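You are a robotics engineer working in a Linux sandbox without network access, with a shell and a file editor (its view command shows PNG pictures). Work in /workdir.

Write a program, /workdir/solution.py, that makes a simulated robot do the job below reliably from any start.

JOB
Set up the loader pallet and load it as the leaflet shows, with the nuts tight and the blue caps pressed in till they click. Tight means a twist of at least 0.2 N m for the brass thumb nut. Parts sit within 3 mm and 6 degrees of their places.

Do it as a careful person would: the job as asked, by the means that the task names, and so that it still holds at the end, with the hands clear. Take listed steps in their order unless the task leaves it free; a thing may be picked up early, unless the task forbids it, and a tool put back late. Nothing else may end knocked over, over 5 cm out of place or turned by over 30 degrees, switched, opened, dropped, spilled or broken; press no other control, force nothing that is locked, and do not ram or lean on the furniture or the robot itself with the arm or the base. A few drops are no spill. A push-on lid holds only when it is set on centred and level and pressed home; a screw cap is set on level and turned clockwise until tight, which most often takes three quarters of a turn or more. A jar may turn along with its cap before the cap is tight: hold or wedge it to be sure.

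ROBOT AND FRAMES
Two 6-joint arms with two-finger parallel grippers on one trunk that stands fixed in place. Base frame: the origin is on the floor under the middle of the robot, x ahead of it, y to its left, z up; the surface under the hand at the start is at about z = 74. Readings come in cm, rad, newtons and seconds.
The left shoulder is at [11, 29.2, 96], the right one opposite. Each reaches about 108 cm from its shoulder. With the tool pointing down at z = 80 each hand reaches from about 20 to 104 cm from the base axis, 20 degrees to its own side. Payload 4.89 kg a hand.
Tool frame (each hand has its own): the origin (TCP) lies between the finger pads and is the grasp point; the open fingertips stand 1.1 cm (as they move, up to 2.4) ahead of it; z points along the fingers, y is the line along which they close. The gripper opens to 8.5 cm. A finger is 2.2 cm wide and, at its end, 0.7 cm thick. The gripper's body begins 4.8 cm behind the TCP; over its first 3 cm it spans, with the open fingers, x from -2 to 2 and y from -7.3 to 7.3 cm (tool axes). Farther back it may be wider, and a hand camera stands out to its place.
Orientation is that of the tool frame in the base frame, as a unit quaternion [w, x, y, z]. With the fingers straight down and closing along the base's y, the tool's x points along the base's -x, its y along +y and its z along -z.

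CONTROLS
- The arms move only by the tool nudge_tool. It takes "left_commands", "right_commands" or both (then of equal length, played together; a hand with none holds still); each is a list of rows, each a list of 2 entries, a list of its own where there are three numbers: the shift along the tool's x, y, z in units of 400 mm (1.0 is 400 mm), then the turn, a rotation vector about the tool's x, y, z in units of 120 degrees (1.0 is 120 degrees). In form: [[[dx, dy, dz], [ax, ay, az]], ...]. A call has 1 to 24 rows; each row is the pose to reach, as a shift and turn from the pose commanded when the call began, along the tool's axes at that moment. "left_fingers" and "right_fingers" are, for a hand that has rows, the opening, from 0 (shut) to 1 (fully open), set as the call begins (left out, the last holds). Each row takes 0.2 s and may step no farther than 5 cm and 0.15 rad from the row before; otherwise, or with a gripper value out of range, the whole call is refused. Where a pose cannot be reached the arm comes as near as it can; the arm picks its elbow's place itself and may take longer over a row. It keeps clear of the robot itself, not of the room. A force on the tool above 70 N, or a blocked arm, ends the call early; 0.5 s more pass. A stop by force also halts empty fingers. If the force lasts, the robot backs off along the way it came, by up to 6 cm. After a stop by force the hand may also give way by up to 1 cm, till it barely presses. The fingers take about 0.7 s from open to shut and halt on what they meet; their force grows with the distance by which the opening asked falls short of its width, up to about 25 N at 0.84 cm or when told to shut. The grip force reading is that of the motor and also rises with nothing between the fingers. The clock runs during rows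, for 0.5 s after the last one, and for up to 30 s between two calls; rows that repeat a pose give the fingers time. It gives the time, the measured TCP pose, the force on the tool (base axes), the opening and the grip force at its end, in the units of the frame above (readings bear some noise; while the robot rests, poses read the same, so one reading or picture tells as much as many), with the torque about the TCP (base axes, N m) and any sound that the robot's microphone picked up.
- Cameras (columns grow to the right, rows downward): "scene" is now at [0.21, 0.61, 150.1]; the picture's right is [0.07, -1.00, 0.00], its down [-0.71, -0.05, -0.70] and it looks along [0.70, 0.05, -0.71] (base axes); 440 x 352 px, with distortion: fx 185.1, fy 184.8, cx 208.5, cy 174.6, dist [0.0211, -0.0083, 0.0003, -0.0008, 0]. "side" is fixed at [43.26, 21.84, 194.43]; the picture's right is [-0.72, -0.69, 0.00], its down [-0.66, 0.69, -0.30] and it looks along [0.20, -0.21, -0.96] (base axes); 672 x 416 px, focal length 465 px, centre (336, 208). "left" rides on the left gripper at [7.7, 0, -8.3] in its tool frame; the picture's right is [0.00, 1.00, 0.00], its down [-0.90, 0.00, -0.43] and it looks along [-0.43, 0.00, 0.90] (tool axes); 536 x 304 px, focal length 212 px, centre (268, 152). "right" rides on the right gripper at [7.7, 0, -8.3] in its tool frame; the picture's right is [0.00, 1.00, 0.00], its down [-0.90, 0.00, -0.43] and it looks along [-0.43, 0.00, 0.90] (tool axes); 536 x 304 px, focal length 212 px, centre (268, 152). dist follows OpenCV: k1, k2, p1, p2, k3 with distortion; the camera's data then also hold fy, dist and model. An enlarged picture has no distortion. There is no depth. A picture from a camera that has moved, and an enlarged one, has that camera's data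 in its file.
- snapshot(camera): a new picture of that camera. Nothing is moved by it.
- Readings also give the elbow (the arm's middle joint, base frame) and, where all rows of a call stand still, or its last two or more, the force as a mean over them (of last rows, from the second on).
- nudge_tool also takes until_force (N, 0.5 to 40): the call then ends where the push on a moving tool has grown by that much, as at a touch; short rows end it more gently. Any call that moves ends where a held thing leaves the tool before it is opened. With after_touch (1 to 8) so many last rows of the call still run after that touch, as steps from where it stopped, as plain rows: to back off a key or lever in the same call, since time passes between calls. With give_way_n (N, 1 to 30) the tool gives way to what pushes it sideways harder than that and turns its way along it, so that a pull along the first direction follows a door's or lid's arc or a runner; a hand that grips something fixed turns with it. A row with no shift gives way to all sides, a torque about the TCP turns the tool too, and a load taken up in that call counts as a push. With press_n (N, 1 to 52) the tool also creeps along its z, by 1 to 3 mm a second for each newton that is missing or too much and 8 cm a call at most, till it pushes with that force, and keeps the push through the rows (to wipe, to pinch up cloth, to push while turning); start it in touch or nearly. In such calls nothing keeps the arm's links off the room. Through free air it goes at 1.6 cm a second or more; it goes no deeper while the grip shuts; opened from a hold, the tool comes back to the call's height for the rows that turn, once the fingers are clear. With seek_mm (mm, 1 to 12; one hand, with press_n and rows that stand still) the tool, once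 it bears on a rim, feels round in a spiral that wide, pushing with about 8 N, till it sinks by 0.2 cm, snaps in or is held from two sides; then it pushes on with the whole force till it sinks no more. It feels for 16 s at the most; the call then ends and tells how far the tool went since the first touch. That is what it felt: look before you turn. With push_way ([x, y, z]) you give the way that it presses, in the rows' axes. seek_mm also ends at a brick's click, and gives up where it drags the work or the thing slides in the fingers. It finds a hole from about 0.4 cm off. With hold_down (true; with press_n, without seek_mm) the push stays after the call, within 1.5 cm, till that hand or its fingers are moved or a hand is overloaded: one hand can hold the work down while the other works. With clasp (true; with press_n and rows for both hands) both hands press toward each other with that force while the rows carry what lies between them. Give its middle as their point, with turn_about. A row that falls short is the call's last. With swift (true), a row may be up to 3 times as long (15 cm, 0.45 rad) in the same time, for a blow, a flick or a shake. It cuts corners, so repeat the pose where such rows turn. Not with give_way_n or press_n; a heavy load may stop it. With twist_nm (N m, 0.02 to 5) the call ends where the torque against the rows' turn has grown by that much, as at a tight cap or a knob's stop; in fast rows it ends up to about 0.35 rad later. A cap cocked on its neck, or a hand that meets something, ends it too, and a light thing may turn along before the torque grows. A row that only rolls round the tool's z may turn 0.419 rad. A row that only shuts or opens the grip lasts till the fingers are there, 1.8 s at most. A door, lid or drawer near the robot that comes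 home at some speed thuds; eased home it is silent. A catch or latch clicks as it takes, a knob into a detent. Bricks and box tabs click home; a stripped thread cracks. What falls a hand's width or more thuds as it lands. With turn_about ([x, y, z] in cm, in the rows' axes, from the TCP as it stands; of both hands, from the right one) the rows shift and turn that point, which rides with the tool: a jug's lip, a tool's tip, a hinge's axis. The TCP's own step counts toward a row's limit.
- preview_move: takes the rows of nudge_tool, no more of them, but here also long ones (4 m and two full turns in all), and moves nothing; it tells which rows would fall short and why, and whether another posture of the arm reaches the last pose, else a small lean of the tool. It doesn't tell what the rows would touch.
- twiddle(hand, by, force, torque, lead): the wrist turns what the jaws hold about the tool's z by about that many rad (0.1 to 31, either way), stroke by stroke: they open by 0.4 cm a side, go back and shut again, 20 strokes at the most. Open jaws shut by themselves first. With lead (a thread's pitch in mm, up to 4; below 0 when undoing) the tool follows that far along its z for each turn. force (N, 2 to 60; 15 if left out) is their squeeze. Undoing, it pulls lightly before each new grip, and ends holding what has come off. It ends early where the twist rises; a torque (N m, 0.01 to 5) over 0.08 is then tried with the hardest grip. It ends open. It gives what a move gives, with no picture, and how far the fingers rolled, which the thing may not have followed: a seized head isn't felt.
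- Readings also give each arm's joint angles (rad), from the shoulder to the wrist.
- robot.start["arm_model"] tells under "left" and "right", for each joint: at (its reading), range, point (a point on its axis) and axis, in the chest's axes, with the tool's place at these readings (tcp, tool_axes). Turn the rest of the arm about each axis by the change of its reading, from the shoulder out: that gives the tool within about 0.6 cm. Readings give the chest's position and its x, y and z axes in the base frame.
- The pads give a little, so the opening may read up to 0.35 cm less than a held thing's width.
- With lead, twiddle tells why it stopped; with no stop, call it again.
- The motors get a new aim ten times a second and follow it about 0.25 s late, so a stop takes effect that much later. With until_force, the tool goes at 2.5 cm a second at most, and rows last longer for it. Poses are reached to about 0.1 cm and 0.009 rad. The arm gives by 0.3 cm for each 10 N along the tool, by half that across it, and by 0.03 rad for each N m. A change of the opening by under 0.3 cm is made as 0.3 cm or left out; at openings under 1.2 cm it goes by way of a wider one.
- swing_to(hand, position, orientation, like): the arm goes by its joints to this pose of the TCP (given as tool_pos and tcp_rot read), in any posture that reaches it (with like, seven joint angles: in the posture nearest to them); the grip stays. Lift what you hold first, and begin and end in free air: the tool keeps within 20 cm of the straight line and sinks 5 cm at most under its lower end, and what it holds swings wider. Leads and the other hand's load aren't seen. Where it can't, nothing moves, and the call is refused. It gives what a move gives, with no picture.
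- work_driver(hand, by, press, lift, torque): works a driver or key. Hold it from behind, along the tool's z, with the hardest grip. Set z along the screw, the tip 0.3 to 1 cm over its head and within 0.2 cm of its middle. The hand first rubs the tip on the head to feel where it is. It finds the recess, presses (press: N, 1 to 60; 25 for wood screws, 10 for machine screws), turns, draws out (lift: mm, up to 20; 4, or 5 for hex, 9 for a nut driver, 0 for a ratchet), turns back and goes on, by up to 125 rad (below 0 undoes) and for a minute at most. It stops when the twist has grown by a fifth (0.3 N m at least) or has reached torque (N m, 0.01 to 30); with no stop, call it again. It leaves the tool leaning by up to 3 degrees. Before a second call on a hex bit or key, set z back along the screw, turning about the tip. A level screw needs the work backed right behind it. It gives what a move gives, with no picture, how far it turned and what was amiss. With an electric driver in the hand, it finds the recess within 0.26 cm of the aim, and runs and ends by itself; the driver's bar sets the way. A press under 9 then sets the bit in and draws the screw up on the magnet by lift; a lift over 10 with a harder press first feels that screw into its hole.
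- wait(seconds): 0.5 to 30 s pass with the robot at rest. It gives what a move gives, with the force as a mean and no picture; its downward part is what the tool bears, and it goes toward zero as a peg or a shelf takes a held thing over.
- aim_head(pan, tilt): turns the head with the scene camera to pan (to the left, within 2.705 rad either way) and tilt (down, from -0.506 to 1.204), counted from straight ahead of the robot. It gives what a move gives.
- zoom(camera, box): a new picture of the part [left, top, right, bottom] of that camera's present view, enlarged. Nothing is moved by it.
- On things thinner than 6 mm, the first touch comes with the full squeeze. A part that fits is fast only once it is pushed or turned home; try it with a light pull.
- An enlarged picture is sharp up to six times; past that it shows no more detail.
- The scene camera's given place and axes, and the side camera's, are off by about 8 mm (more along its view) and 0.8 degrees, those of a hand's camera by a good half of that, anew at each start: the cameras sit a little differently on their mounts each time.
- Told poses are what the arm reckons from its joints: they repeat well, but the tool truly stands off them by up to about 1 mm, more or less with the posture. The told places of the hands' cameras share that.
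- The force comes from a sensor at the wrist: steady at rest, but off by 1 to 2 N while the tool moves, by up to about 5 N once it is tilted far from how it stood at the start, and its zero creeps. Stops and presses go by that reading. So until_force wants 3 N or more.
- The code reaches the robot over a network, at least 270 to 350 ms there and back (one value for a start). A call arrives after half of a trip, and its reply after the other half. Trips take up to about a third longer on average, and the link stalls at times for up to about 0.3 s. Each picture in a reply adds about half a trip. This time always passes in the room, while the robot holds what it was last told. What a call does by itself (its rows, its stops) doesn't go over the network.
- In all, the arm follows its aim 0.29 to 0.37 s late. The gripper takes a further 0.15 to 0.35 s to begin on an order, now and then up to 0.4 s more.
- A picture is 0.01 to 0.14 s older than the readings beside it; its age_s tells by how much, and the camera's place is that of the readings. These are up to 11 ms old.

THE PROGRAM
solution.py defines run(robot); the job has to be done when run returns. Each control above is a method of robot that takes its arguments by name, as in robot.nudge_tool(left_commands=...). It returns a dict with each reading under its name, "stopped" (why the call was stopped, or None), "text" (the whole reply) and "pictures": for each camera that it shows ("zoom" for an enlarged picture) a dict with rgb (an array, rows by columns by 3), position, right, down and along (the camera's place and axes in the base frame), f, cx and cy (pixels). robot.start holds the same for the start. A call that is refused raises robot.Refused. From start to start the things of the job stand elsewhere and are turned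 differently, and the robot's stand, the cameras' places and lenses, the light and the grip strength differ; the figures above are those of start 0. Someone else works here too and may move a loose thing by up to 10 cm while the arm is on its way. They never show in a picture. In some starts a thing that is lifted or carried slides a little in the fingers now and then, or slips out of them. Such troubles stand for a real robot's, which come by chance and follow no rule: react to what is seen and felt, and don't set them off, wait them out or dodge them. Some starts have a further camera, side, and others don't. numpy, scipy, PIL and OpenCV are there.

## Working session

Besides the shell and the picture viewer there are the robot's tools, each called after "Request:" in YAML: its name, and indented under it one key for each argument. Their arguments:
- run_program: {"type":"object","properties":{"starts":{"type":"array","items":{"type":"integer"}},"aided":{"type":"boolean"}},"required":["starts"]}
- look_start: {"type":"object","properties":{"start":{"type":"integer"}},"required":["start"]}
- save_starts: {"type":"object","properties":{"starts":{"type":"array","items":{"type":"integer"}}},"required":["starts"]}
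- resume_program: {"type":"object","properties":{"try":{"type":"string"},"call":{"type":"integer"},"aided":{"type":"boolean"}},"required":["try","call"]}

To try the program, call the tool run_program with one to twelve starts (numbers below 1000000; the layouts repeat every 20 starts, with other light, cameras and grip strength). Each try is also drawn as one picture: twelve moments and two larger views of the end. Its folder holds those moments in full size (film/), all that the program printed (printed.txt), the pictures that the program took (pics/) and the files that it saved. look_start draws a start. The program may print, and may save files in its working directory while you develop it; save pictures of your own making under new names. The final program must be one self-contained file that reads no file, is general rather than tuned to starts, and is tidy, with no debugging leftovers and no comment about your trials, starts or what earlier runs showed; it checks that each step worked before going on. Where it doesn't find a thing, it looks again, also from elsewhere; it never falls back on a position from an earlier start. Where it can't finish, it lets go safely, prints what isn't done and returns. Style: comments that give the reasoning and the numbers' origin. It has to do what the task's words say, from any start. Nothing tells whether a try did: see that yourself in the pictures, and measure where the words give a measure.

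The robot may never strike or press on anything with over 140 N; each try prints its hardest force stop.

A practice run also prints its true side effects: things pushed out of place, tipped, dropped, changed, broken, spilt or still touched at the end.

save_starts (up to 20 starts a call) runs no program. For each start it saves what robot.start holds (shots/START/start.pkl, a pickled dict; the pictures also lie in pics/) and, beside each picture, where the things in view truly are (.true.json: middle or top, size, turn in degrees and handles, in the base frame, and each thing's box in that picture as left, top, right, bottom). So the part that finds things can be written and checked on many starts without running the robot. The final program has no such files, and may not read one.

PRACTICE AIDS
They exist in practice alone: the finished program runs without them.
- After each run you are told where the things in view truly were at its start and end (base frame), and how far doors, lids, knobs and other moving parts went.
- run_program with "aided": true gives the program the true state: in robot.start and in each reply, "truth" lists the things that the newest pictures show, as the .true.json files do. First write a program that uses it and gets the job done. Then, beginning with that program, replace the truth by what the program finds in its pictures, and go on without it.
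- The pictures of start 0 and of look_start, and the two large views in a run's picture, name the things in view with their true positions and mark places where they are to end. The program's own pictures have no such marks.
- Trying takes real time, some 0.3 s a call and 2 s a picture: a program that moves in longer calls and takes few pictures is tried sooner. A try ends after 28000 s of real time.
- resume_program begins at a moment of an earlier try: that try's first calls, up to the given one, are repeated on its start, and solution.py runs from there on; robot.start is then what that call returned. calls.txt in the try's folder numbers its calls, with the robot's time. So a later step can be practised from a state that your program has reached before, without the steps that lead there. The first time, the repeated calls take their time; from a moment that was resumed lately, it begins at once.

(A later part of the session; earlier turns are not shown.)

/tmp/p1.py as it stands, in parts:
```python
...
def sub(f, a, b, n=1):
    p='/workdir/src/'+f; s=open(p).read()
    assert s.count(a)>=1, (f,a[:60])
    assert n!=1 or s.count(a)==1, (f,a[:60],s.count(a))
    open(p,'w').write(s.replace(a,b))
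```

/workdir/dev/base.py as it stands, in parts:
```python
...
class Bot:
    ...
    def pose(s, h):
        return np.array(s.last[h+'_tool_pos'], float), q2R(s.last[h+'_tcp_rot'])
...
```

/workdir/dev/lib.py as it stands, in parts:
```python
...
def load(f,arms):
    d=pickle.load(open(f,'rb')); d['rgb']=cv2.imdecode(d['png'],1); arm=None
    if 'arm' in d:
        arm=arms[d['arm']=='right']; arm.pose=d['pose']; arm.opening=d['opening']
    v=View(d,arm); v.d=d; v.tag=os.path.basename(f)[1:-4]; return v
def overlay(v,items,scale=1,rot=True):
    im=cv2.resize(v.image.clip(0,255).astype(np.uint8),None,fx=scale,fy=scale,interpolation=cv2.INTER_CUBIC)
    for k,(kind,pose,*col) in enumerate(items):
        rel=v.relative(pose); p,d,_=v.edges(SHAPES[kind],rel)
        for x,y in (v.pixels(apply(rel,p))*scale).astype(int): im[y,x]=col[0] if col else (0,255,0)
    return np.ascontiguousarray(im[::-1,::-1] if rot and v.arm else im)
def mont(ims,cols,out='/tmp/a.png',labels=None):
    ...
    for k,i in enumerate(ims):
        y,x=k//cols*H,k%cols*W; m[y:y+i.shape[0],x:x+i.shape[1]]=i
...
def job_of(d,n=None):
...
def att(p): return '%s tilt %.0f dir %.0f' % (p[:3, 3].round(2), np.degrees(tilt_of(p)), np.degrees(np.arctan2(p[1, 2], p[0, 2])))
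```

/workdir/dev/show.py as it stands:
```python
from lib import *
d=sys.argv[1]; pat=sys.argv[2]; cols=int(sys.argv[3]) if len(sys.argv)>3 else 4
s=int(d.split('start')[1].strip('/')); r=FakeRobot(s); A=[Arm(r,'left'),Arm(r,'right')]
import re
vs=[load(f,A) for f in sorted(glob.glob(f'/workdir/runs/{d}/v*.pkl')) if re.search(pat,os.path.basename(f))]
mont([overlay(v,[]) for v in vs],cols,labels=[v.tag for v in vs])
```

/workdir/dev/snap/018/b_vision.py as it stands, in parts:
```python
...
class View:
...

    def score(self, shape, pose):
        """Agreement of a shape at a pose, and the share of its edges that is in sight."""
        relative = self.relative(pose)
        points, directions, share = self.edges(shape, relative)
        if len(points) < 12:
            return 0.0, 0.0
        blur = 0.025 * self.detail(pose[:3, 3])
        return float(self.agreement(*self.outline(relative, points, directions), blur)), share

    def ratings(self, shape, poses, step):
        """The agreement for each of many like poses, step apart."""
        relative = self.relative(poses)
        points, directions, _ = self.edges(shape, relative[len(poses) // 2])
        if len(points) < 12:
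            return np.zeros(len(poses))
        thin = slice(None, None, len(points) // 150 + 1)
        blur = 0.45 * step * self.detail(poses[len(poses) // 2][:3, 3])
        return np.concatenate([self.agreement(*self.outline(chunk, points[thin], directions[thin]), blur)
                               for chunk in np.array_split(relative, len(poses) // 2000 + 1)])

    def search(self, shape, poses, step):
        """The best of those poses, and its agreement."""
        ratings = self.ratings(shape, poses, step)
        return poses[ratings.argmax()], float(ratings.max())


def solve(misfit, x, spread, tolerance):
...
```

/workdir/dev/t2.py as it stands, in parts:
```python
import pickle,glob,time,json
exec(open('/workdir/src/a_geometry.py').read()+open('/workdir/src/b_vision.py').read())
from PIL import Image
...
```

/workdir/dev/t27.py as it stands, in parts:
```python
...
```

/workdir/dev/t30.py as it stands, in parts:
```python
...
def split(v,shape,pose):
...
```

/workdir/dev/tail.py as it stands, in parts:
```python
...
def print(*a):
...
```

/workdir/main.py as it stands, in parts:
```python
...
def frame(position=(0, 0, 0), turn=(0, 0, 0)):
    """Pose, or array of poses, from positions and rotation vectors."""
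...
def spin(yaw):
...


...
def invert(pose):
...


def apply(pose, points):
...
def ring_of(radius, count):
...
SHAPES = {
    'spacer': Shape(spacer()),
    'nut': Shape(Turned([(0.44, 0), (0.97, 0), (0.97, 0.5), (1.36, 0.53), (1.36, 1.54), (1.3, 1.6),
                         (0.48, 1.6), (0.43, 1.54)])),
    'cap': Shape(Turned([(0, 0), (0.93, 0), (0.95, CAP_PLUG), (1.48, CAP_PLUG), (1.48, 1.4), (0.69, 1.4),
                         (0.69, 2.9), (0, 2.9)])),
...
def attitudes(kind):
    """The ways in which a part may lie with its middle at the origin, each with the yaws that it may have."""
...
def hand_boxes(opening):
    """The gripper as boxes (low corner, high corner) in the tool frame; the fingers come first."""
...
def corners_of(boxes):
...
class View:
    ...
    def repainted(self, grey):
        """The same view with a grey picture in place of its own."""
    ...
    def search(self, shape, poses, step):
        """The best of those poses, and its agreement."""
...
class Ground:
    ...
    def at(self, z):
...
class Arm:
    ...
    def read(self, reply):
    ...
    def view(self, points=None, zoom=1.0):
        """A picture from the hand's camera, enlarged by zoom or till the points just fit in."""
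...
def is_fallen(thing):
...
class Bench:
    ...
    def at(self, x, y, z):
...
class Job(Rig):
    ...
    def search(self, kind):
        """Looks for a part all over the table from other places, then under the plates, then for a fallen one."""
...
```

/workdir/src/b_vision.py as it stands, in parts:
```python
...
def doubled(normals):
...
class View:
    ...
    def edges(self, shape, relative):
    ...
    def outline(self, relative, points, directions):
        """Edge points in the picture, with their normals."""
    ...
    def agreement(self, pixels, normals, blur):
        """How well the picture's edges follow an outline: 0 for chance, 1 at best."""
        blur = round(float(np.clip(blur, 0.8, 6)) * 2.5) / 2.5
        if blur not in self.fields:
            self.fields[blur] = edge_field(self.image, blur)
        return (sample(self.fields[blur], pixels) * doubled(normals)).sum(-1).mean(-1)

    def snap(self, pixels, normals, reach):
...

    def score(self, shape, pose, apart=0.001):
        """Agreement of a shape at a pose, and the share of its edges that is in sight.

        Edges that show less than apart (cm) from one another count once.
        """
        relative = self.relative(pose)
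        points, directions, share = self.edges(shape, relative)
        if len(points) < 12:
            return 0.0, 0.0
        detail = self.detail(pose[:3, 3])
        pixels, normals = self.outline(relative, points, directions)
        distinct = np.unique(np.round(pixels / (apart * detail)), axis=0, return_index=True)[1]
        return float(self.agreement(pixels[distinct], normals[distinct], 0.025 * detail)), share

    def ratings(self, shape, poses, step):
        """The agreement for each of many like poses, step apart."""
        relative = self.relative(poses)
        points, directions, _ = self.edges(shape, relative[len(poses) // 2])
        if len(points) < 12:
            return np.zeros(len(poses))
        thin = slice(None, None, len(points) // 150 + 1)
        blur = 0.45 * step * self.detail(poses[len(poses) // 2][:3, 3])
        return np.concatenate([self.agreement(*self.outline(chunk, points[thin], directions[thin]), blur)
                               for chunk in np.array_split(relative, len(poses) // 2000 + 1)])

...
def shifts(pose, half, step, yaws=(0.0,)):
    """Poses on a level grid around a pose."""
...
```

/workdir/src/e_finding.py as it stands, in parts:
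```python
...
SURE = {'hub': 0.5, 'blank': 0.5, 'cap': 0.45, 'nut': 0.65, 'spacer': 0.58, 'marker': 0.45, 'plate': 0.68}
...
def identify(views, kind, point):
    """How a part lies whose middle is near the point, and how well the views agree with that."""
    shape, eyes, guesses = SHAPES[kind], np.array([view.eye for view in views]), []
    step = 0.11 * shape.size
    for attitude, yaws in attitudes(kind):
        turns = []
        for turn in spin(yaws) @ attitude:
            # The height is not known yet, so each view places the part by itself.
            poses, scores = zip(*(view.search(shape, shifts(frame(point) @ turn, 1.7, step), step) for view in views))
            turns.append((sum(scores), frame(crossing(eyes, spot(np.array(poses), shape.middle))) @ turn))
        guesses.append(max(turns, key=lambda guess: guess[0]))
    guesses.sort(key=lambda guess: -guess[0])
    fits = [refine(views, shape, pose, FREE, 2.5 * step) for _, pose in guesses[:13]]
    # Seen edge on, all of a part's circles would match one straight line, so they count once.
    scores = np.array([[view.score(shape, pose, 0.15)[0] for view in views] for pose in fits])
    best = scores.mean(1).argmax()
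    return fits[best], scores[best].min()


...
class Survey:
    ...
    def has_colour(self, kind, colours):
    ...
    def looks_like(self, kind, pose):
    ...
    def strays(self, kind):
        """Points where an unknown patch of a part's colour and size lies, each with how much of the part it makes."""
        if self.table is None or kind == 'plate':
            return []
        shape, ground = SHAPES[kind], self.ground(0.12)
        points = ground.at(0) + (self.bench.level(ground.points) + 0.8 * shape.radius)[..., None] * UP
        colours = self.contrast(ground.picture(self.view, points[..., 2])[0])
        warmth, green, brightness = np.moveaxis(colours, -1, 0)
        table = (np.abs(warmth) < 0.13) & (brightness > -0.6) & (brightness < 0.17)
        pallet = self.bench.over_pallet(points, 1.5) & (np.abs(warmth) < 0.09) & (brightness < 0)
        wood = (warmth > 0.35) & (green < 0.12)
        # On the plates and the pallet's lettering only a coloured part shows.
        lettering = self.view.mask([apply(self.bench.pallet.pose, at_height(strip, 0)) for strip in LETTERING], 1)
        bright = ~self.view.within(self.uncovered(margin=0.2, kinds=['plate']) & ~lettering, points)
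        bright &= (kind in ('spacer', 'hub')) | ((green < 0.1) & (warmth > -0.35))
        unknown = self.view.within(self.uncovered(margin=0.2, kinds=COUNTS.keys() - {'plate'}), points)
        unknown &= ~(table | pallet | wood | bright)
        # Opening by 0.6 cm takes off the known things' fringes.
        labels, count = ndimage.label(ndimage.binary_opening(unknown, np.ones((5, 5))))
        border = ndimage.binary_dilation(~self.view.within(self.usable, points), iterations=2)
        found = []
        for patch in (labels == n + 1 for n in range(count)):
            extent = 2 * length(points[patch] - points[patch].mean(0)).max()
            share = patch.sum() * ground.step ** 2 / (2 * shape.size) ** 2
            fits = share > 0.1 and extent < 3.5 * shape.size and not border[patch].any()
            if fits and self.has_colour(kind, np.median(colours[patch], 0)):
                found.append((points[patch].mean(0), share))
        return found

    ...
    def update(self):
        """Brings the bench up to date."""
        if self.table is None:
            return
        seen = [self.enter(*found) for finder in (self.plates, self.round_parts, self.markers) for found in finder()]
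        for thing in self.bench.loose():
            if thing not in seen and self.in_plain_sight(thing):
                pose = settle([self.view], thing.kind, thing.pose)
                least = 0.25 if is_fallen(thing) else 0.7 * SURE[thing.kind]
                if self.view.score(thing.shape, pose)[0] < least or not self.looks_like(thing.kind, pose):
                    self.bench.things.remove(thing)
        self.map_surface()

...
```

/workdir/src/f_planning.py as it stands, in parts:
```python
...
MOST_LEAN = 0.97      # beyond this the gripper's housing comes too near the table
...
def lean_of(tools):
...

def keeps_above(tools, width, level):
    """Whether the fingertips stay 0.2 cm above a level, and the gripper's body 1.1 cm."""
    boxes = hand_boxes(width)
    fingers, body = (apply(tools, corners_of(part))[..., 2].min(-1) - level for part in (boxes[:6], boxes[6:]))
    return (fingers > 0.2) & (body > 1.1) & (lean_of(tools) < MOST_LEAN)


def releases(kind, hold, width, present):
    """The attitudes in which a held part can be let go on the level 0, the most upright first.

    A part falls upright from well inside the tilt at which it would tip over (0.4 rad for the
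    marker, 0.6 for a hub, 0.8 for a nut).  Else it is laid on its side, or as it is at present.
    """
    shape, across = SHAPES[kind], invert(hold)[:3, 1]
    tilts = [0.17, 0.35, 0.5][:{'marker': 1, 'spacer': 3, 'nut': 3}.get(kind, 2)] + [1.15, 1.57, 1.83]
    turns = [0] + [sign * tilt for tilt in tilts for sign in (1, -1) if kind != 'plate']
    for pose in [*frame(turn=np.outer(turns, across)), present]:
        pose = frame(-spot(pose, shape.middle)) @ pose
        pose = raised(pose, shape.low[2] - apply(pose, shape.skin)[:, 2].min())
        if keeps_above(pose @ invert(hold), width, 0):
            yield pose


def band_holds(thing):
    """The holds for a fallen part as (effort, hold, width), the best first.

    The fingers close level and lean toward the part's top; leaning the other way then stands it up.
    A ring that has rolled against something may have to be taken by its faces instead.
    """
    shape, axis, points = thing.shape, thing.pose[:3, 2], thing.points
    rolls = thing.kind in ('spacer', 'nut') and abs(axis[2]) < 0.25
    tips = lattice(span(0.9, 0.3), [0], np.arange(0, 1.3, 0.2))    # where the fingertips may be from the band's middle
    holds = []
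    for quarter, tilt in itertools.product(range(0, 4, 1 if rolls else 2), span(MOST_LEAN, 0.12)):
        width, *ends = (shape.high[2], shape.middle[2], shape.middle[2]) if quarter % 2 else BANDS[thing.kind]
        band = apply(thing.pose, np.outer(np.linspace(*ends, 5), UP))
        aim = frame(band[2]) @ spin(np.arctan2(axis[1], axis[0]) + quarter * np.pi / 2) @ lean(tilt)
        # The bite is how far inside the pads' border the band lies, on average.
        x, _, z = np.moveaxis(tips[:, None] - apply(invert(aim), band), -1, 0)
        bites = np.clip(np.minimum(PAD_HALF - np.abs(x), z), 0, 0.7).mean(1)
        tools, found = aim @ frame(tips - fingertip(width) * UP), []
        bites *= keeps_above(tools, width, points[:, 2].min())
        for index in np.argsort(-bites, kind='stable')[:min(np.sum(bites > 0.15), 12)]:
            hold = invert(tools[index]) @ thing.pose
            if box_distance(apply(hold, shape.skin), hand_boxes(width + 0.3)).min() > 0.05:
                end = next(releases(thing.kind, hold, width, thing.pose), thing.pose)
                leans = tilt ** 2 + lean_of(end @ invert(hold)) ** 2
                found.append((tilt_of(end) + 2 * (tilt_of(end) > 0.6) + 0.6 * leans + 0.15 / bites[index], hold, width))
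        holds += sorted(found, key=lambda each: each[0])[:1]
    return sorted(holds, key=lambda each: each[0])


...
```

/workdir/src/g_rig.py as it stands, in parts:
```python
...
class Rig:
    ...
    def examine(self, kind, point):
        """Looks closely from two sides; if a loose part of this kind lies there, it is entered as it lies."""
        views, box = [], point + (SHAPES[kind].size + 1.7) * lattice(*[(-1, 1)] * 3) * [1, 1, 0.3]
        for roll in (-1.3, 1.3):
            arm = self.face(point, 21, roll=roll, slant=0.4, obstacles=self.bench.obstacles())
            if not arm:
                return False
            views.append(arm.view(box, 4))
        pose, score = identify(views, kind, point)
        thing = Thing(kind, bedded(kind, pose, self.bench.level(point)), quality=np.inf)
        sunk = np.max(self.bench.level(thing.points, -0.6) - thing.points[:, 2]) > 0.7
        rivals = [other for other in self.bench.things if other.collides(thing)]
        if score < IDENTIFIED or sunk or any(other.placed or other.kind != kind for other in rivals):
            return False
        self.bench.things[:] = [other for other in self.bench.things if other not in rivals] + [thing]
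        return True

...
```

```bash
cd /workdir; cat > /tmp/p.py <<'EOF'
exec(open('/tmp/p1.py').read())
sub('b_vision.py','''        """How well the picture's edges follow an outline: 0 for chance, 1 at best."""''','''        """For each point of an outline, how well the picture's edges follow it: 0 for chance, 1 at best."""''')
sub('b_vision.py','''doubled(normals)).sum(-1).mean(-1)
''','''doubled(normals)).sum(-1)
''')
s=open('/workdir/src/b_vision.py').read()
a=s.index('    def score(self, shape, pose, apart'); b=s.index('    def ratings(')
s=s[:a]+'''    def score(self, shape, pose):
        """Agreement of a shape at a pose, and the share of its edges that is in sight."""
        relative = self.relative(pose)
        points, directions, share = self.edges(shape, relative)
        if len(points) < 12:
            return 0.0, 0.0
        pixels, normals = self.outline(relative, points, directions)
        return float(self.agreement(pixels, normals, 0.025 * self.detail(pose[:3, 3])).mean()), share

    def evidence(self, shape, pose):
        """Two stricter scores: over the distinct edges, and over those of the weakest of four directions.

        Seen edge on, all of a part's circles would match one straight line, so
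        edges that show less than 0.15 cm apart count once.
        """
        relative, detail = self.relative(pose), self.detail(pose[:3, 3])
        points, directions, _ = self.edges(shape, relative)
        if len(points) < 12:
            return 0.0, 0.0
        pixels, normals = self.outline(relative, points, directions)
        distinct = np.unique(np.round(pixels / (0.15 * detail)), axis=0, return_index=True)[1]
        values = self.agreement(pixels[distinct], normals[distinct], 0.025 * detail)
        groups = np.abs(ring_of(1, 8)[:4] @ normals[distinct].T) > 0.7
        return values.mean(), np.min(groups @ values / np.maximum(groups.sum(1), 1))

'''+s[b:]
open('/workdir/src/b_vision.py','w').write(s)
sub('b_vision.py','''points[thin], directions[thin]), blur)
''','''points[thin], directions[thin]), blur).mean(-1)
''')
sub('e_finding.py','''    # Seen edge on, all of a part's circles would match one straight line, so they count once.
    scores = np.array([[view.score(shape, pose, 0.15)[0] for view in views] for pose in fits])
    best = scores.mean(1).argmax()
    return fits[best], scores[best].min()
''','''    overall, weakest = np.array([[view.evidence(shape, pose) for view in views] for pose in fits]).T
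    best = overall.mean(0).argmax()
    return fits[best], min(overall[:, best].mean(), weakest[:, best].max())
''')
sub('e_finding.py','''shifts(frame(point) @ turn, 1.7, step), step) for view in views))''','''tried, step) for view in views))''')
sub('e_finding.py','''            # The height is not known yet, so each view places the part by itself.
''','''            # The height is not known yet, so each view places the part by itself.
            tried = shifts(frame(point) @ turn, max(1.7, 0.7 * shape.size), step)
''')
sub('e_finding.py','''                least = 0.25 if is_fallen(thing) else 0.7 * SURE[thing.kind]
                if self.view.score(thing.shape, pose)[0] < least or not self.looks_like(thing.kind, pose):
                    self.bench.things.remove(thing)
''','''                score = self.view.score(thing.shape, pose)[0]
                if is_fallen(thing):    # its bright faces may mirror the dark pallet
                    present = score > 0.25
                else:
                    present = score > 0.7 * SURE[thing.kind] and self.looks_like(thing.kind, pose)
                if not present:
                    self.bench.things.remove(thing)
''')
sub('e_finding.py','''            fits = share > 0.1 and extent < 3.5 * shape.size and not border[patch].any()
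            if fits and self.has_colour(kind, np.median(colours[patch], 0)):
                found.append((points[patch].mean(0), share))
''','''            if share > 0.1 and extent < 3.5 * shape.size and self.has_colour(kind, np.median(colours[patch], 0)):
                # A patch that is cut off may be the rim of something larger.
                found.append((points[patch].mean(0), share * (0.4 if border[patch].any() else 1)))
''')
sub('g_rig.py','''(SHAPES[kind].size + 1.7) * lattice''','''(1.3 * SHAPES[kind].size + 1.4) * lattice''')
sub('f_planning.py','''def keeps_above(tools, width, level):
    """Whether the fingertips stay 0.2 cm above a level, and the gripper's body 1.1 cm."""
    boxes = hand_boxes(width)
    fingers, body = (apply(tools, corners_of(part))[..., 2].min(-1) - level for part in (boxes[:6], boxes[6:]))
    return (fingers > 0.2) & (body > 1.1) & (lean_of(tools) < MOST_LEAN)


def releases(kind, hold, width, present):
''','''def keeps_above(tools, width, level):
    """Whether the fingertips stay 0.15 cm above a level, and the gripper's body 1.03 cm."""
    boxes = hand_boxes(width)
    fingers, body = (apply(tools, corners_of(part))[..., 2].min(-1) - level for part in (boxes[:6], boxes[6:]))
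    return (fingers > 0.15) & (body > 1.03) & (lean_of(tools) < MOST_LEAN)


def releases(kind, hold, width, present, margin=0.0):
''')
sub('f_planning.py','''        if keeps_above(pose @ invert(hold), width, 0):''','''        if keeps_above(pose @ invert(hold), width, margin):''')
sub('f_planning.py','''keeps_above(tools, width, points[:, 2].min())''','''keeps_above(tools, width, points[:, 2].min() + 0.05)''')
sub('f_planning.py','''                end = next(releases(thing.kind, hold, width, thing.pose), thing.pose)
''','''                # The true hold comes out a millimetre off, and has to do for the release too.
                end = next(releases(thing.kind, hold, width, thing.pose, 0.15), thing.pose)
''')
EOF
python3 /tmp/p.py; dev/mk.sh; cd dev; (python3 t22.py 018_start15 1 > /tmp/o1 2>&1 &) ; python3 t27.py 018_start12:spacer 2>&1 | cut -c1-200; sleep 20; cat /tmp/o1
```

```text
018_start12 047 spacer [68.33 25.79 73.98] tilt 0 dir 117 0.78 6s | was [68.33 25.79 73.98] tilt 0 dir 116 score 0.73 cpu 3
018_start12 059 spacer [ 65.53 -13.36  76.34] tilt 93 dir 38 0.58 5s | was [ 65.53 -13.35  76.33] tilt 92 dir 38 score 0.40 cpu 4
018_start12 063 spacer [ 41.75 -24.95  75.46] tilt 79 dir 16 -0.20 5s | was [ 41.77 -24.98  75.4 ] tilt 79 dir 16 score 0.43 cpu 4
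018_start12 101 spacer [56.78 -1.22 74.27] tilt 66 dir 0 -0.07 4s | was [56.78 -1.23 74.27] tilt 66 dir 0 score 0.14 cpu 4
018_start12 105 spacer [43.78 34.35 75.97] tilt 60 dir -155 0.00 5s | was [43.78 34.35 75.99] tilt 60 dir -155 score 0.03 cpu 4
018_start12 107 spacer [43.42 12.65 74.17] tilt 93 dir -180 -0.13 4s | was [43.42 12.64 74.17] tilt 93 dir -180 score 0.30 cpu 4
018_start12 109 spacer [59.31 28.84 75.04] tilt 94 dir -177 -0.02 4s | was [59.31 28.85 75.03] tilt 94 dir -177 score 0.08 cpu 4
018_start12 111 spacer [58.29 30.14 74.25] tilt 60 dir 18 0.01 4s | was [58.29 30.14 74.25] tilt 60 dir 18 score 0.03 cpu 4
018_start12 115 spacer [38.93 31.97 75.68] tilt 74 dir 0 0.01 5s | was [38.93 31.97 75.68] tilt 74 dir 0 score 0.07 cpu 3
018_start12 117 spacer [39.11 25.41 77.43] tilt 56 dir -4 -0.04 5s | was [39.11 25.41 77.43] tilt 56 dir -4 score 0.13 cpu 4
018_start12 125 spacer [63.58 30.73 75.29] tilt 75 dir -16 0.01 4s | was [63.57 30.73 75.29] tilt 75 dir -16 score 0.01 cpu 4
018_start12 127 spacer [64.93 28.96 74.8 ] tilt 90 dir 0 0.01 4s | was [64.92 29.   74.74] tilt 89 dir -0 score 0.01 cpu 4
018_start12 135 spacer [ 43.11 -37.29  75.  ] tilt 90 dir -179 -0.10 4s | was [ 43.12 -37.3   74.99] tilt 90 dir -179 score 0.31 cpu 4
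018_start12 137 spacer [ 43.46 -13.17  74.28] tilt 91 dir -180 -0.11 4s | was [ 43.46 -13.16  74.26] tilt 91 dir -180 score 0.12 cpu 4
018_start12 139 spacer [ 40.39 -16.82  78.16] tilt 84 dir 1 -0.09 4s | was [ 40.41 -16.86  78.15] tilt 83 dir 1 score 0.14 cpu 4
018_start12 143 spacer [54.62  2.56 77.69] tilt 59 dir 89 -0.01 4s | was [54.62  2.56 77.7 ] tilt 59 dir 89 score 0.03 cpu 4
018_start12 145 spacer [46.12  0.11 74.67] tilt 90 dir -149 0.01 4s | was [46.7   0.73 77.04] tilt 91 dir -135 score 0.00 cpu 4
018_start12 147 spacer [ 40.49 -11.36  76.3 ] tilt 74 dir 0 -0.11 5s | was [ 40.37 -11.62  74.34] tilt 64 dir -11 score 0.18 cpu 4
018_start12 149 spacer [40.84  0.03 76.52] tilt 83 dir -1 -0.03 4s | was [40.8   0.46 75.93] tilt 94 dir 0 score 0.14 cpu 4
018_start12 155 spacer [ 66.72 -12.46  76.16] tilt 87 dir -143 0.59 5s | was [ 66.72 -12.46  76.16] tilt 87 dir -143 score 0.48 cpu 4
018_start12 160 spacer [ 65.59 -13.41  76.43] tilt 92 dir 37 0.53 5s | was [ 65.58 -13.41  76.42] tilt 92 dir 37 score 0.55 cpu 4
018_start12 165 spacer [ 65.57 -13.32  76.2 ] tilt 91 dir 37 0.69 4s | was [ 65.58 -13.35  76.27] tilt 92 dir 37 score 0.66 cpu 3
018_start12 170 spacer [ 66.68 -12.44  76.16] tilt 87 dir -141 0.63 4s | was [ 66.68 -12.44  76.16] tilt 87 dir -141 score 0.49 cpu 4
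018_start12 175 spacer [55.31 10.2  75.43] tilt 62 dir -91 0.01 4s | was [55.31 10.2  75.42] tilt 61 dir -91 score 0.08 cpu 4
018_start12 177 spacer [ 65.56 -13.4   76.4 ] tilt 90 dir 37 0.58 4s | was [ 65.57 -13.4   76.4 ] tilt 90 dir 37 score 0.63 cpu 4
018_start12 182 spacer [ 66.74 -12.46  76.37] tilt 87 dir -140 0.45 4s | was [ 66.75 -12.47  76.38] tilt 88 dir -140 score 0.45 cpu 4
018_start12 187 spacer [ 65.59 -13.4   76.4 ] tilt 90 dir 36 0.59 4s | was [ 65.59 -13.4   76.4 ] tilt 90 dir 36 score 0.60 cpu 4
018_start12 192 spacer [ 65.55 -13.33  76.22] tilt 92 dir 37 0.71 4s | was [ 65.55 -13.33  76.22] tilt 92 dir 37 score 0.62 cpu 4
018_start12 197 spacer [ 65.58 -13.36  76.21] tilt 91 dir 37 0.68 4s | was [ 65.58 -13.36  76.21] tilt 91 dir 37 score 0.59 cpu 3
018_start12 202 spacer [ 66.72 -12.43  76.15] tilt 87 dir -141 0.63 5s | was [ 66.72 -12.43  76.15] tilt 87 dir -141 score 0.49 cpu 3
018_start12 207 spacer [ 66.72 -12.42  76.16] tilt 88 dir -142 0.60 5s | was [ 66.72 -12.42  76.17] tilt 88 dir -142 score 0.57 cpu 4
018_start12 212 spacer [ 66.74 -12.43  76.19] tilt 89 dir -143 0.70 4s | was [ 66.74 -12.43  76.19] tilt 89 dir -143 score 0.66 cpu 4
018_start12 217 spacer [ 65.59 -13.35  76.38] tilt 90 dir 36 0.59 4s | was [ 65.6  -13.35  76.38] tilt 90 dir 36 score 0.63 cpu 4
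018_start12 224 spacer [ 65.55 -13.3   76.22] tilt 90 dir 36 0.74 4s | was [ 65.55 -13.3   76.22] tilt 90 dir 36 score 0.65 cpu 5
018_start12 231 spacer [ 65.58 -13.33  76.2 ] tilt 91 dir 37 0.72 4s | was [ 65.58 -13.33  76.19] tilt 91 dir 37 score 0.62 cpu 4
018_start12 236 spacer [ 65.56 -13.35  76.25] tilt 92 dir 37 0.69 4s | was [ 65.55 -13.36  76.25] tilt 92 dir 37 score 0.49 cpu 3
018_start12 241 spacer [ 65.55 -13.33  76.22] tilt 92 dir 38 0.65 4s | was [ 66.7  -12.42  76.12] tilt 87 dir -141 score 0.50 cpu 4
018_start12 246 spacer [ 65.56 -13.35  76.26] tilt 91 dir 37 0.68 4s | was [ 65.56 -13.35  76.26] tilt 91 dir 37 score 0.61 cpu 3
018_start12 251 spacer [ 66.72 -12.44  76.13] tilt 87 dir -141 0.68 4s | was [ 66.72 -12.44  76.13] tilt 87 dir -141 score 0.54 cpu 3
018_start12 256 spacer [ 65.56 -13.33  76.29] tilt 92 dir 37 0.69 4s | was [ 65.56 -13.33  76.29] tilt 92 dir 37 score 0.54 cpu 3
018_start12 261 spacer [ 65.57 -13.35  76.21] tilt 91 dir 37 0.73 5s | was [ 65.57 -13.34  76.2 ] tilt 91 dir 37 score 0.66 cpu 3
018_start12 266 spacer [ 65.55 -13.34  76.25] tilt 91 dir 38 0.63 6s | was [ 65.56 -13.35  76.22] tilt 91 dir 37 score 0.55 cpu 3
018_start12 271 spacer [ 65.56 -13.35  76.23] tilt 91 dir 37 0.71 5s | was [ 65.56 -13.35  76.23] tilt 91 dir 37 score 0.61 cpu 4
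spacer 90 5s [l spacer w2.0 lean 14 tip 0.20 -> tilt 29 lean 49 at [69. 30.]]
nut 180 6s [l nut w2.7 lean 48 tip 0.29 -> tilt 105 lean 27 at [68. 31.]] [l nut w2.7 lean 48 tip 0.23 -> tilt 29 lean 28 at [71. 37.]]
nut 90 7s [l nut w2.7 lean 41 tip 0.33 -> tilt 10 lean 39 at [68. 30.]]
nut 110 7s [l nut w2.7 lean 21 tip 0.51 -> tilt 66 lean 23 at [69. 30.]] [l nut w2.7 lean 21 tip 0.28 -> tilt 20 lean 26 at [71. 37.]]
cap 180 15s [r cap w3.0 lean 28 tip 0.28 -> tilt 105 lean 48 at [69. 30.]] [l cap w3.0 lean 41 tip 0.29 -> tilt 20 lean 44 at [74. 39.]]
cap 115 12s [r cap w3.0 lean 14 tip 0.48 -> tilt 66 lean 35 at [67. 29.]] [l cap w3.0 lean 28 tip 0.36 -> tilt 10 lean 30 at [71. 37.]]
cap 68 4s [r cap w3.0 lean 0 tip 0.62 -> tilt 20 lean 49 at [ 86. -50.]]
cap 122 8s [r cap w3.0 lean 14 tip 0.51 -> tilt 66 lean 42 at [ 90. -47.]] [r cap w3.0 lean 21 tip 0.24 -> tilt 0 lean 45 at [ 83. -50.]]
hub 180 6s [r hub w6.6 lean 41 tip 2.77 -> tilt 90 lean 49 at [ 83. -56.]] [r hub w6.6 lean 48 tip 1.81 -> tilt 0 lean 42 at [ 73. -60.]]
hub 112 7s [r hub w6.6 lean 21 tip 2.05 -> tilt 66 lean 25 at [ 83. -54.]] [r hub w6.6 lean 34 tip 1.86 -> tilt 0 lean 32 at [ 75. -60.]]
hub 70 2s [r hub w6.6 lean 34 tip 1.77 -> tilt 0 lean 36 at [ 83. -53.]]
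blank 180 9s [l blank w6.7 lean 48 tip 2.74 -> tilt 90 lean 42 at [68. 38.]] [l blank w6.7 lean 41 tip 1.87 -> tilt 0 lean 49 at [77. 43.]]
blank 113 18s [l blank w6.7 lean 48 tip 1.76 -> tilt 10 lean 60 at [67. 35.]]
blank 70 5s [l blank w6.7 lean 34 tip 1.67 -> tilt 0 lean 36 at [67. 35.]]
marker 90 1s [r marker w2.4 lean 34 tip 0.40 -> tilt 10 lean 46 at [ 83. -50.]]
marker 78 1s [r marker w2.4 lean 28 tip 0.57 -> tilt 10 lean 41 at [ 83. -50.]]
```

```bash
cd /workdir; cat dev/x_skip.py | head -40; cat dev/x_drop.py | head -40; head -5 runs/018_start7/calls.txt | cut -c1-200; wc -l runs/018_start7/calls.txt; ls runs/018_start7 | grep -v '^v\|^state'; grep -c . runs/016_start*/printed.txt; tail -n2 runs/016_start*/printed.txt | cut -c1-100
```

```text
_drops = {}
_ocg = Job.check_grip
def _cg(self, arm):
    kind = arm.held and arm.held.kind
    try: _ocg(self, arm)
    except Trouble:
        _drops.setdefault(kind, []).append(self.hints[-1]); raise
Job.check_grip = _cg
_osearch = Job.search
def _search(self, kind):
    if not _drops.get(kind): return _osearch(self, kind)
    p = _drops[kind].pop()
    print('LOST', kind, p.round(1))
    for roll, slant in ((-1.5, 0.3), (1.5, 0.3)):
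        self.look(p, distance=30, roll=roll, slant=slant)
    if self.bench.loose(kind): return
    if kind in ('spacer', 'plate'): raise Stuck('lost')
    site = next(s for s in self.sites if not s.thing)
    site.thing = True
    if kind == 'hub':
        for c in self.sites:
            if c.kind == 'cap' and length(c.pose[:2, 3] - site.pose[:2, 3]) < 1: c.thing = True
Job.search = _search


# ---- test only: let parts fall askew on purpose, and see whether they are found and stood up
def _drop(self, arm, rng, most=0.95):
    for _ in range(200):
        pose = varied(arm.aim @ frame(turn=(0, rng.choice([-1, 1]) * rng.uniform(0.55, 1) * most, 0)), np.r_[rng.uniform(-7, 7, 2), 0, 0, 0, rng.uniform(-2, 2)])
        pose = self.aloft(arm, pose, FULL_OPENING)
        if arm.reaches(pose) and lean_of(pose) < 1.0 and arm.clearance(pose[None], FULL_OPENING, self.bench.furniture_points, 3)[0] > 2.5:
            break
    self.travel(arm, pose)
    _say('DROP', arm.held.kind, _att(arm.load.pose))
    arm.grip(FULL_OPENING); arm.grip(0)

def _work(self):
    self.prepare()
    self.sites, self.planner = lay_out(self.bench.pallet.pose), Planner(self.bench, self.arms)
    rng = np.random.default_rng(int(abs(sum(self.robot.start['left_tool_pos'])) * 100))
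    for kind in list(rng.permutation(['spacer', 'nut', 'cap', 'hub', 'blank', 'marker'])) * ROUNDS:
        kind = str(kind); sites = [s for s in self.sites if s.kind == kind]; count = len(self.bench.loose(kind)); dropped = False
        for it in range(12):
            _state(self, kind); self.stance = None
            try:
                held = [a for a in self.arms if a.held]; fallen = [t for t in self.bench.loose(kind) if is_fallen(t)]
                if held and not dropped:
                    dropped = True; _drop(self, held[0], rng)
                elif held: self.set_aside(held[0], sites)
                elif self.strayed: self.recover(self.strayed[-1]); self.strayed.pop()
                elif len(self.bench.loose(kind)) < count: print('RESULT', kind, 'not found'); break
                elif not dropped:
                    things = self.bench.loose(kind); take = self.planner.first([things[i] for i in rng.permutation(len(things))[:2]])
                    if not take: break
                    self.pick(take)
                elif fallen:
                    take = self.planner.first(fallen) or self.planner.culprit(fallen)
                    if not take: print('RESULT', kind, 'no way to take', _att(fallen[0].pose)); self.bench.furniture_points; break
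                    self.pick(take)
                else: print('RESULT', kind, 'upright after', it); break
            except (Trouble, self.robot.Refused) as trouble:
                print(trouble)
                if isinstance(trouble, Lost): self.strayed.append(trouble.thing)
1 2.8 s nudge_tool
2 5.8 s nudge_tool
3 7.2 s aim_head
4 7.5 s zoom
5 12.9 s nudge_tool
666 runs/018_start7/calls.txt
calls.txt
film
film.png
moves.txt
pics
printed.txt
solution.py
runs/016_start0/printed.txt:13
runs/016_start1/printed.txt:14
runs/016_start2/printed.txt:12
runs/016_start3/printed.txt:13
runs/016_start5/printed.txt:17
runs/016_start6/printed.txt:12
==> runs/016_start0/printed.txt <==
791 a hub has left the fingers
820 RESULT hub not found

==> runs/016_start1/printed.txt <==
610 a nut has left the fingers
715 RESULT nut upright after 8

==> runs/016_start2/printed.txt <==
534 a cap has left the fingers
614 RESULT cap upright after 6

==> runs/016_start3/printed.txt <==
637 a blank has left the fingers
719 RESULT blank upright after 6

==> runs/016_start5/printed.txt <==
664 a cap is not where the fingers went down
664 RESULT cap too long

==> runs/016_start6/printed.txt <==
584 a cap has left the fingers
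661 RESULT cap upright after 5
```

```bash
cd /workdir/dev; ls ../runs/018_start13 | grep '^v' | sed -n '80,110p' | tr '\n' ' '; python3 show.py 018_start13 'v(087|088|103|104)' 2; grep -n 'DROP' ../runs/01[78]_start*/moves.txt | grep 'hub\|blank' | cut -c1-150
```

```text
v079_examine.pkl v080_examine.pkl v081_look.pkl v082_look.pkl v083_look.pkl v084_look.pkl v085_look.pkl v086_look.pkl v087_look.pkl v088_look.pkl v089_examine.pkl v090_examine.pkl v091_look.pkl v092_look.pkl v093_look.pkl v094_look.pkl v095_look.pkl v096_look.pkl v097_look.pkl v098_look.pkl v099_look.pkl v100_look.pkl v101_look.pkl v102_look.pkl v103_look.pkl v104_look.pkl v105_look.pkl v106_look.pkl v107_look.pkl v108_look.pkl v109_look.pkl ../runs/017_start14/moves.txt:480:   # DROP hub [ 64.54 -14.8   83.  ] tilt 0 dir 47 row 2 of 5
../runs/017_start14/moves.txt:527:   # DROP hub [70.56 -9.28 84.15] tilt 0 dir 65 row 5 of 9
../runs/017_start15/moves.txt:528:   # DROP hub [ 87.58 -27.66  84.  ] tilt 0 dir -58 row 1 of 5
../runs/017_start15/moves.txt:640:   # DROP blank [75.72  2.8  85.78] tilt 0 dir -28 row 7 of 9
../runs/017_start8/moves.txt:523:   # DROP hub [ 85.15 -28.3   83.97] tilt 0 dir -78 row 0 of 4
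../runs/018_start13/moves.txt:468:   # DROP hub [72.98 -3.47 83.96] tilt 0 dir -36 row 12 of 16
../runs/018_start14/moves.txt:446:   # DROP hub [ 64.48 -14.84  83.  ] tilt 0 dir -127 row 2 of 5
../runs/018_start14/moves.txt:487:   # DROP hub [70.57 -9.29 84.07] tilt 0 dir 84 row 5 of 9
../runs/018_start15/moves.txt:548:   # DROP hub [ 81.52 -26.51  83.97] tilt 0 dir 32 row 2 of 9
../runs/018_start15/moves.txt:666:   # DROP blank [75.74  2.78 85.75] tilt 0 dir 25 row 7 of 9
../runs/018_start15/moves.txt:782:   # DROP blank [ 70.86 -15.87  85.75] tilt 0 dir 67 row 2 of 4
../runs/018_start20/moves.txt:572:   # DROP hub [84.25 -2.9  84.07] tilt 0 dir 20 row 7 of 9
../runs/018_start20/moves.txt:693:   # DROP hub [77.01 20.31 84.07] tilt 0 dir 4 row 1 of 5
../runs/018_start8/moves.txt:510:   # DROP hub [ 85.03 -24.42  83.96] tilt 0 dir 49 row 1 of 6
```

View /tmp/a.png

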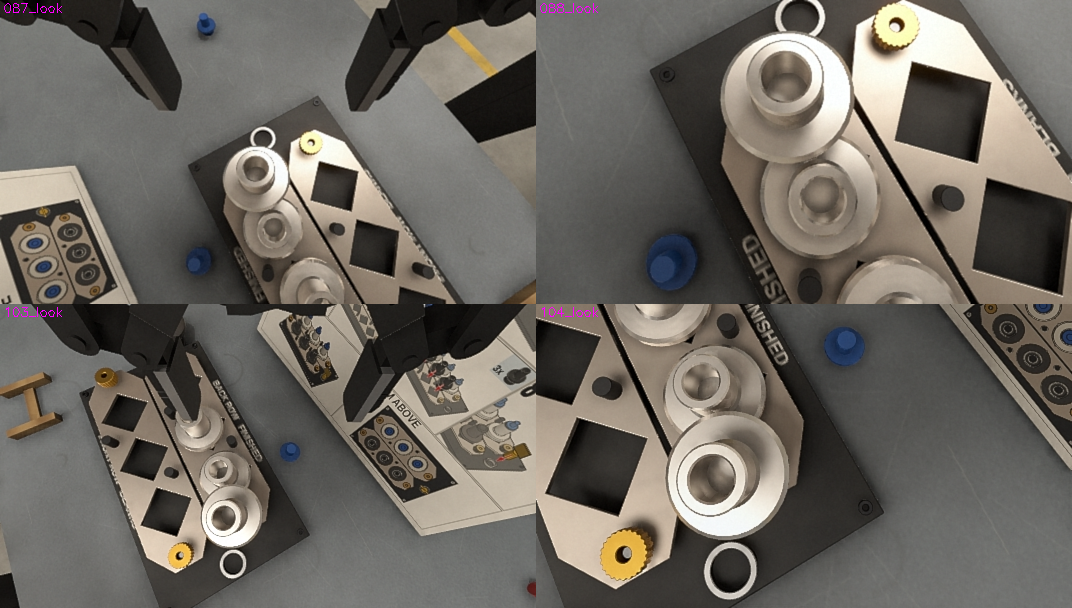

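```bash
cd /workdir/dev; cat > t31.py <<'EOF'
from lib import *
def sightings(view, kind, points, known):
    shape = SHAPES[kind]; step = 0.11 * shape.size
    mask = np.any([t.mask(view, 0.3) for t in known] + [np.zeros(view.image.shape[:2], bool)], 0)
    grey = np.where(mask, cv2.GaussianBlur(view.image.mean(2), (0, 0), 0.6 * view.detail(points[0])), view.image.mean(2))
    view = view.repainted(grey)
    turns = np.concatenate([spin(yaws) @ attitude for attitude, yaws in attitudes(kind)])
    for point in points:
        pose, score = max((view.search(shape, shifts(frame(point) @ turn, 6.5, step), step) for turn in turns), key=lambda found: found[1])
        yield pose, score
ims=[];labs=[]
for arg in sys.argv[1:]:
    d,kind,n=arg.split(':'); n=int(n); J=job_of(d,n); B=J.bench
    v=load(glob.glob(f'/workdir/runs/{d}/v%03d_*.pkl'%n)[0],J.arms)
    t=time.time()
    pts=[B.at(x,y,5) for x in (-12,0,12) for y in (-5,5)]
    R=list(sightings(v,kind,pts,[t for t in B.things if t.kind in ('hub','blank')]))
    R.sort(key=lambda r:-r[1])
    print(arg,'%.0fs'%(time.time()-t),*['%s %.2f'%(att(p),s) for p,s in R[:4]],sep='\n  ')
    ims.append(overlay(v,[(kind,R[0][0]),(kind,R[1][0],(255,0,0))])); labs.append(arg)
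mont(ims,2,labels=labs)
EOF
python3 t31.py 018_start13:hub:87 018_start13:hub:88 018_start13:hub:103 018_start13:hub:104; for d in 017_start15 018_start15 018_start20 017_start14; do echo $d; grep -A14 'DROP \(hub\|blank\)' ../runs/$d/moves.txt | grep '#' | cut -c1-140; done
```

```text
018_start13:hub:87
  24s
  [72.81 -1.24 83.18] tilt 150 dir 90 0.80
  [ 73.34 -12.23  83.54] tilt 165 dir 180 0.68
  [ 62.24 -10.82  80.06] tilt 90 dir 45 0.47
  [69.45 -3.54 78.26] tilt 60 dir 137 0.46
018_start13:hub:88
  23s
  [72.46 -1.55 81.86] tilt 120 dir 69 0.87
  [ 73.34 -12.23  83.54] tilt 165 dir 180 0.71
  [67.35 -6.72 82.6 ] tilt 135 dir 148 0.59
  [67.63 -8.28 83.54] tilt 165 dir 120 0.48
018_start13:hub:103
  28s
  [66.86  7.89 80.99] tilt 105 dir 63 0.89
  [ 72.88 -11.03  83.54] tilt 165 dir -120 0.60
  [73.97 -1.93 83.18] tilt 150 dir 150 0.56
  [66.68  5.69 81.86] tilt 120 dir 137 0.51
018_start13:hub:104
  20s
  [72.58 -1.25 80.06] tilt 90 dir -135 0.85
  [63.24  3.79 81.86] tilt 120 dir -51 0.82
  [ 72.88 -11.03  83.54] tilt 165 dir -120 0.65
  [ 62.24 -11.21  80.06] tilt 90 dir 45 0.50
017_start15
   # DROP hub [ 87.58 -27.66  84.  ] tilt 0 dir -58 row 1 of 5
   # PRINT a hub has left the fingers
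   # STEP hub view 92 cpu 178
   # STRAY 094_look hub [112.5 -51.8] 0.22
   # IDENT 096_examine hub at [112.55 -51.75  76.64] -> [111.41 -50.77  73.1 ] tilt 32 dir 1 score 0.27 cpu 5
   # STRAY 100_look hub [ 49.  -30.6] 0.14
   # DROP blank [75.72  2.8  85.78] tilt 0 dir -28 row 7 of 9
   # PRINT a blank has left the fingers
   # STEP blank view 119 cpu 225
   # STRAY 119_look blank [50.7 -0.5] 0.67
   # IDENT 121_examine blank at [50.7  -0.53 76.68] -> [47.9  -0.94 75.96] tilt 74 dir -0 score 0.09 cpu 5
   # STRAY 127_look blank [49.4 23.5] 0.20
018_start15
   # DROP hub [ 81.52 -26.51  83.97] tilt 0 dir 32 row 2 of 9
   # PRINT a hub has left the fingers
   # STEP hub view 92 cpu 119
   # STRAY 092_look hub [ 73.9 -31.8] 0.63
   # IDENT 094_examine hub at [ 73.95 -31.79  76.68] -> [ 76.7  -32.79  76.01] tilt 68 dir 156 score 0.61 cpu 3
   # STEP hub view 96 cpu 125
   # PICK hub right cost 0.01 [ 95.99 -54.72  74.  ] tilt 0 dir 169 lean 0 width 3.2 bbbccchh
   # DROP blank [75.74  2.78 85.75] tilt 0 dir 25 row 7 of 9
   # PRINT a blank has left the fingers
   # STEP blank view 111 cpu 137
   # STRAY 111_look blank [50.9 -0.5] 0.65
   # IDENT 113_examine blank at [50.85 -0.53 76.68] -> [48.18 -1.99 73.23] tilt 84 dir 1 score 0.11 cpu 4
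   # STRAY 115_look blank [53.5 -0.7] 0.43
   # DROP blank [ 70.86 -15.87  85.75] tilt 0 dir 67 row 2 of 4
   # PRINT a blank has left the fingers
   # STEP blank view 175 cpu 222
   # STRAY 179_look blank [50.8 -2.5] 0.62
   # IDENT 181_examine blank at [50.77 -2.5  76.68] -> [55.18 -3.81 74.95] tilt 103 dir 173 score 0.09 cpu 4
   # STRAY 183_look blank [ 56.9 -13.2] 0.69
018_start20
   # DROP hub [84.25 -2.9  84.07] tilt 0 dir 20 row 7 of 9
   # PRINT a hub has left the fingers
   # STEP hub view 108 cpu 139
   # STEP hub view 118 cpu 151
   # PICK hub right cost 0.00 [ 91.07 -24.37  74.  ] tilt 0 dir -103 lean 0 width 3.2 bbbccchm
   # DROP hub [77.01 20.31 84.07] tilt 0 dir 4 row 1 of 5
   # PRINT a hub has left the fingers
   # STEP hub view 176 cpu 221
   # STRAY 176_look hub [49.8  2.1] 0.11
   # IDENT 178_examine hub at [49.84  2.11 76.64] -> [54.07  2.6  78.73] tilt 110 dir 180 score 0.03 cpu 4
017_start14
   # DROP hub [ 64.54 -14.8   83.  ] tilt 0 dir 47 row 2 of 5
   # PRINT a hub has left the fingers
   # STEP hub view 87 cpu 177
   # STRAY 091_look hub [29.4  8.6] 0.11
   # IDENT 093_examine hub at [29.41  8.55 76.64] -> [25.04  9.67 78.16] tilt 94 dir -0 score 0.15 cpu 5
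   # DROP hub [70.56 -9.28 84.15] tilt 0 dir 65 row 5 of 9
   # PRINT a hub has left the fingers
   # STEP hub view 107 cpu 213
   # STRAY 111_look hub [ 46.8 -10.3] 0.24 [ 48.4 -15.5] 0.20
   # IDENT 113_examine hub at [ 46.76 -10.27  76.64] -> [51.46 -8.87 74.83] tilt 117 dir -177 score 0.17 cpu 6
```

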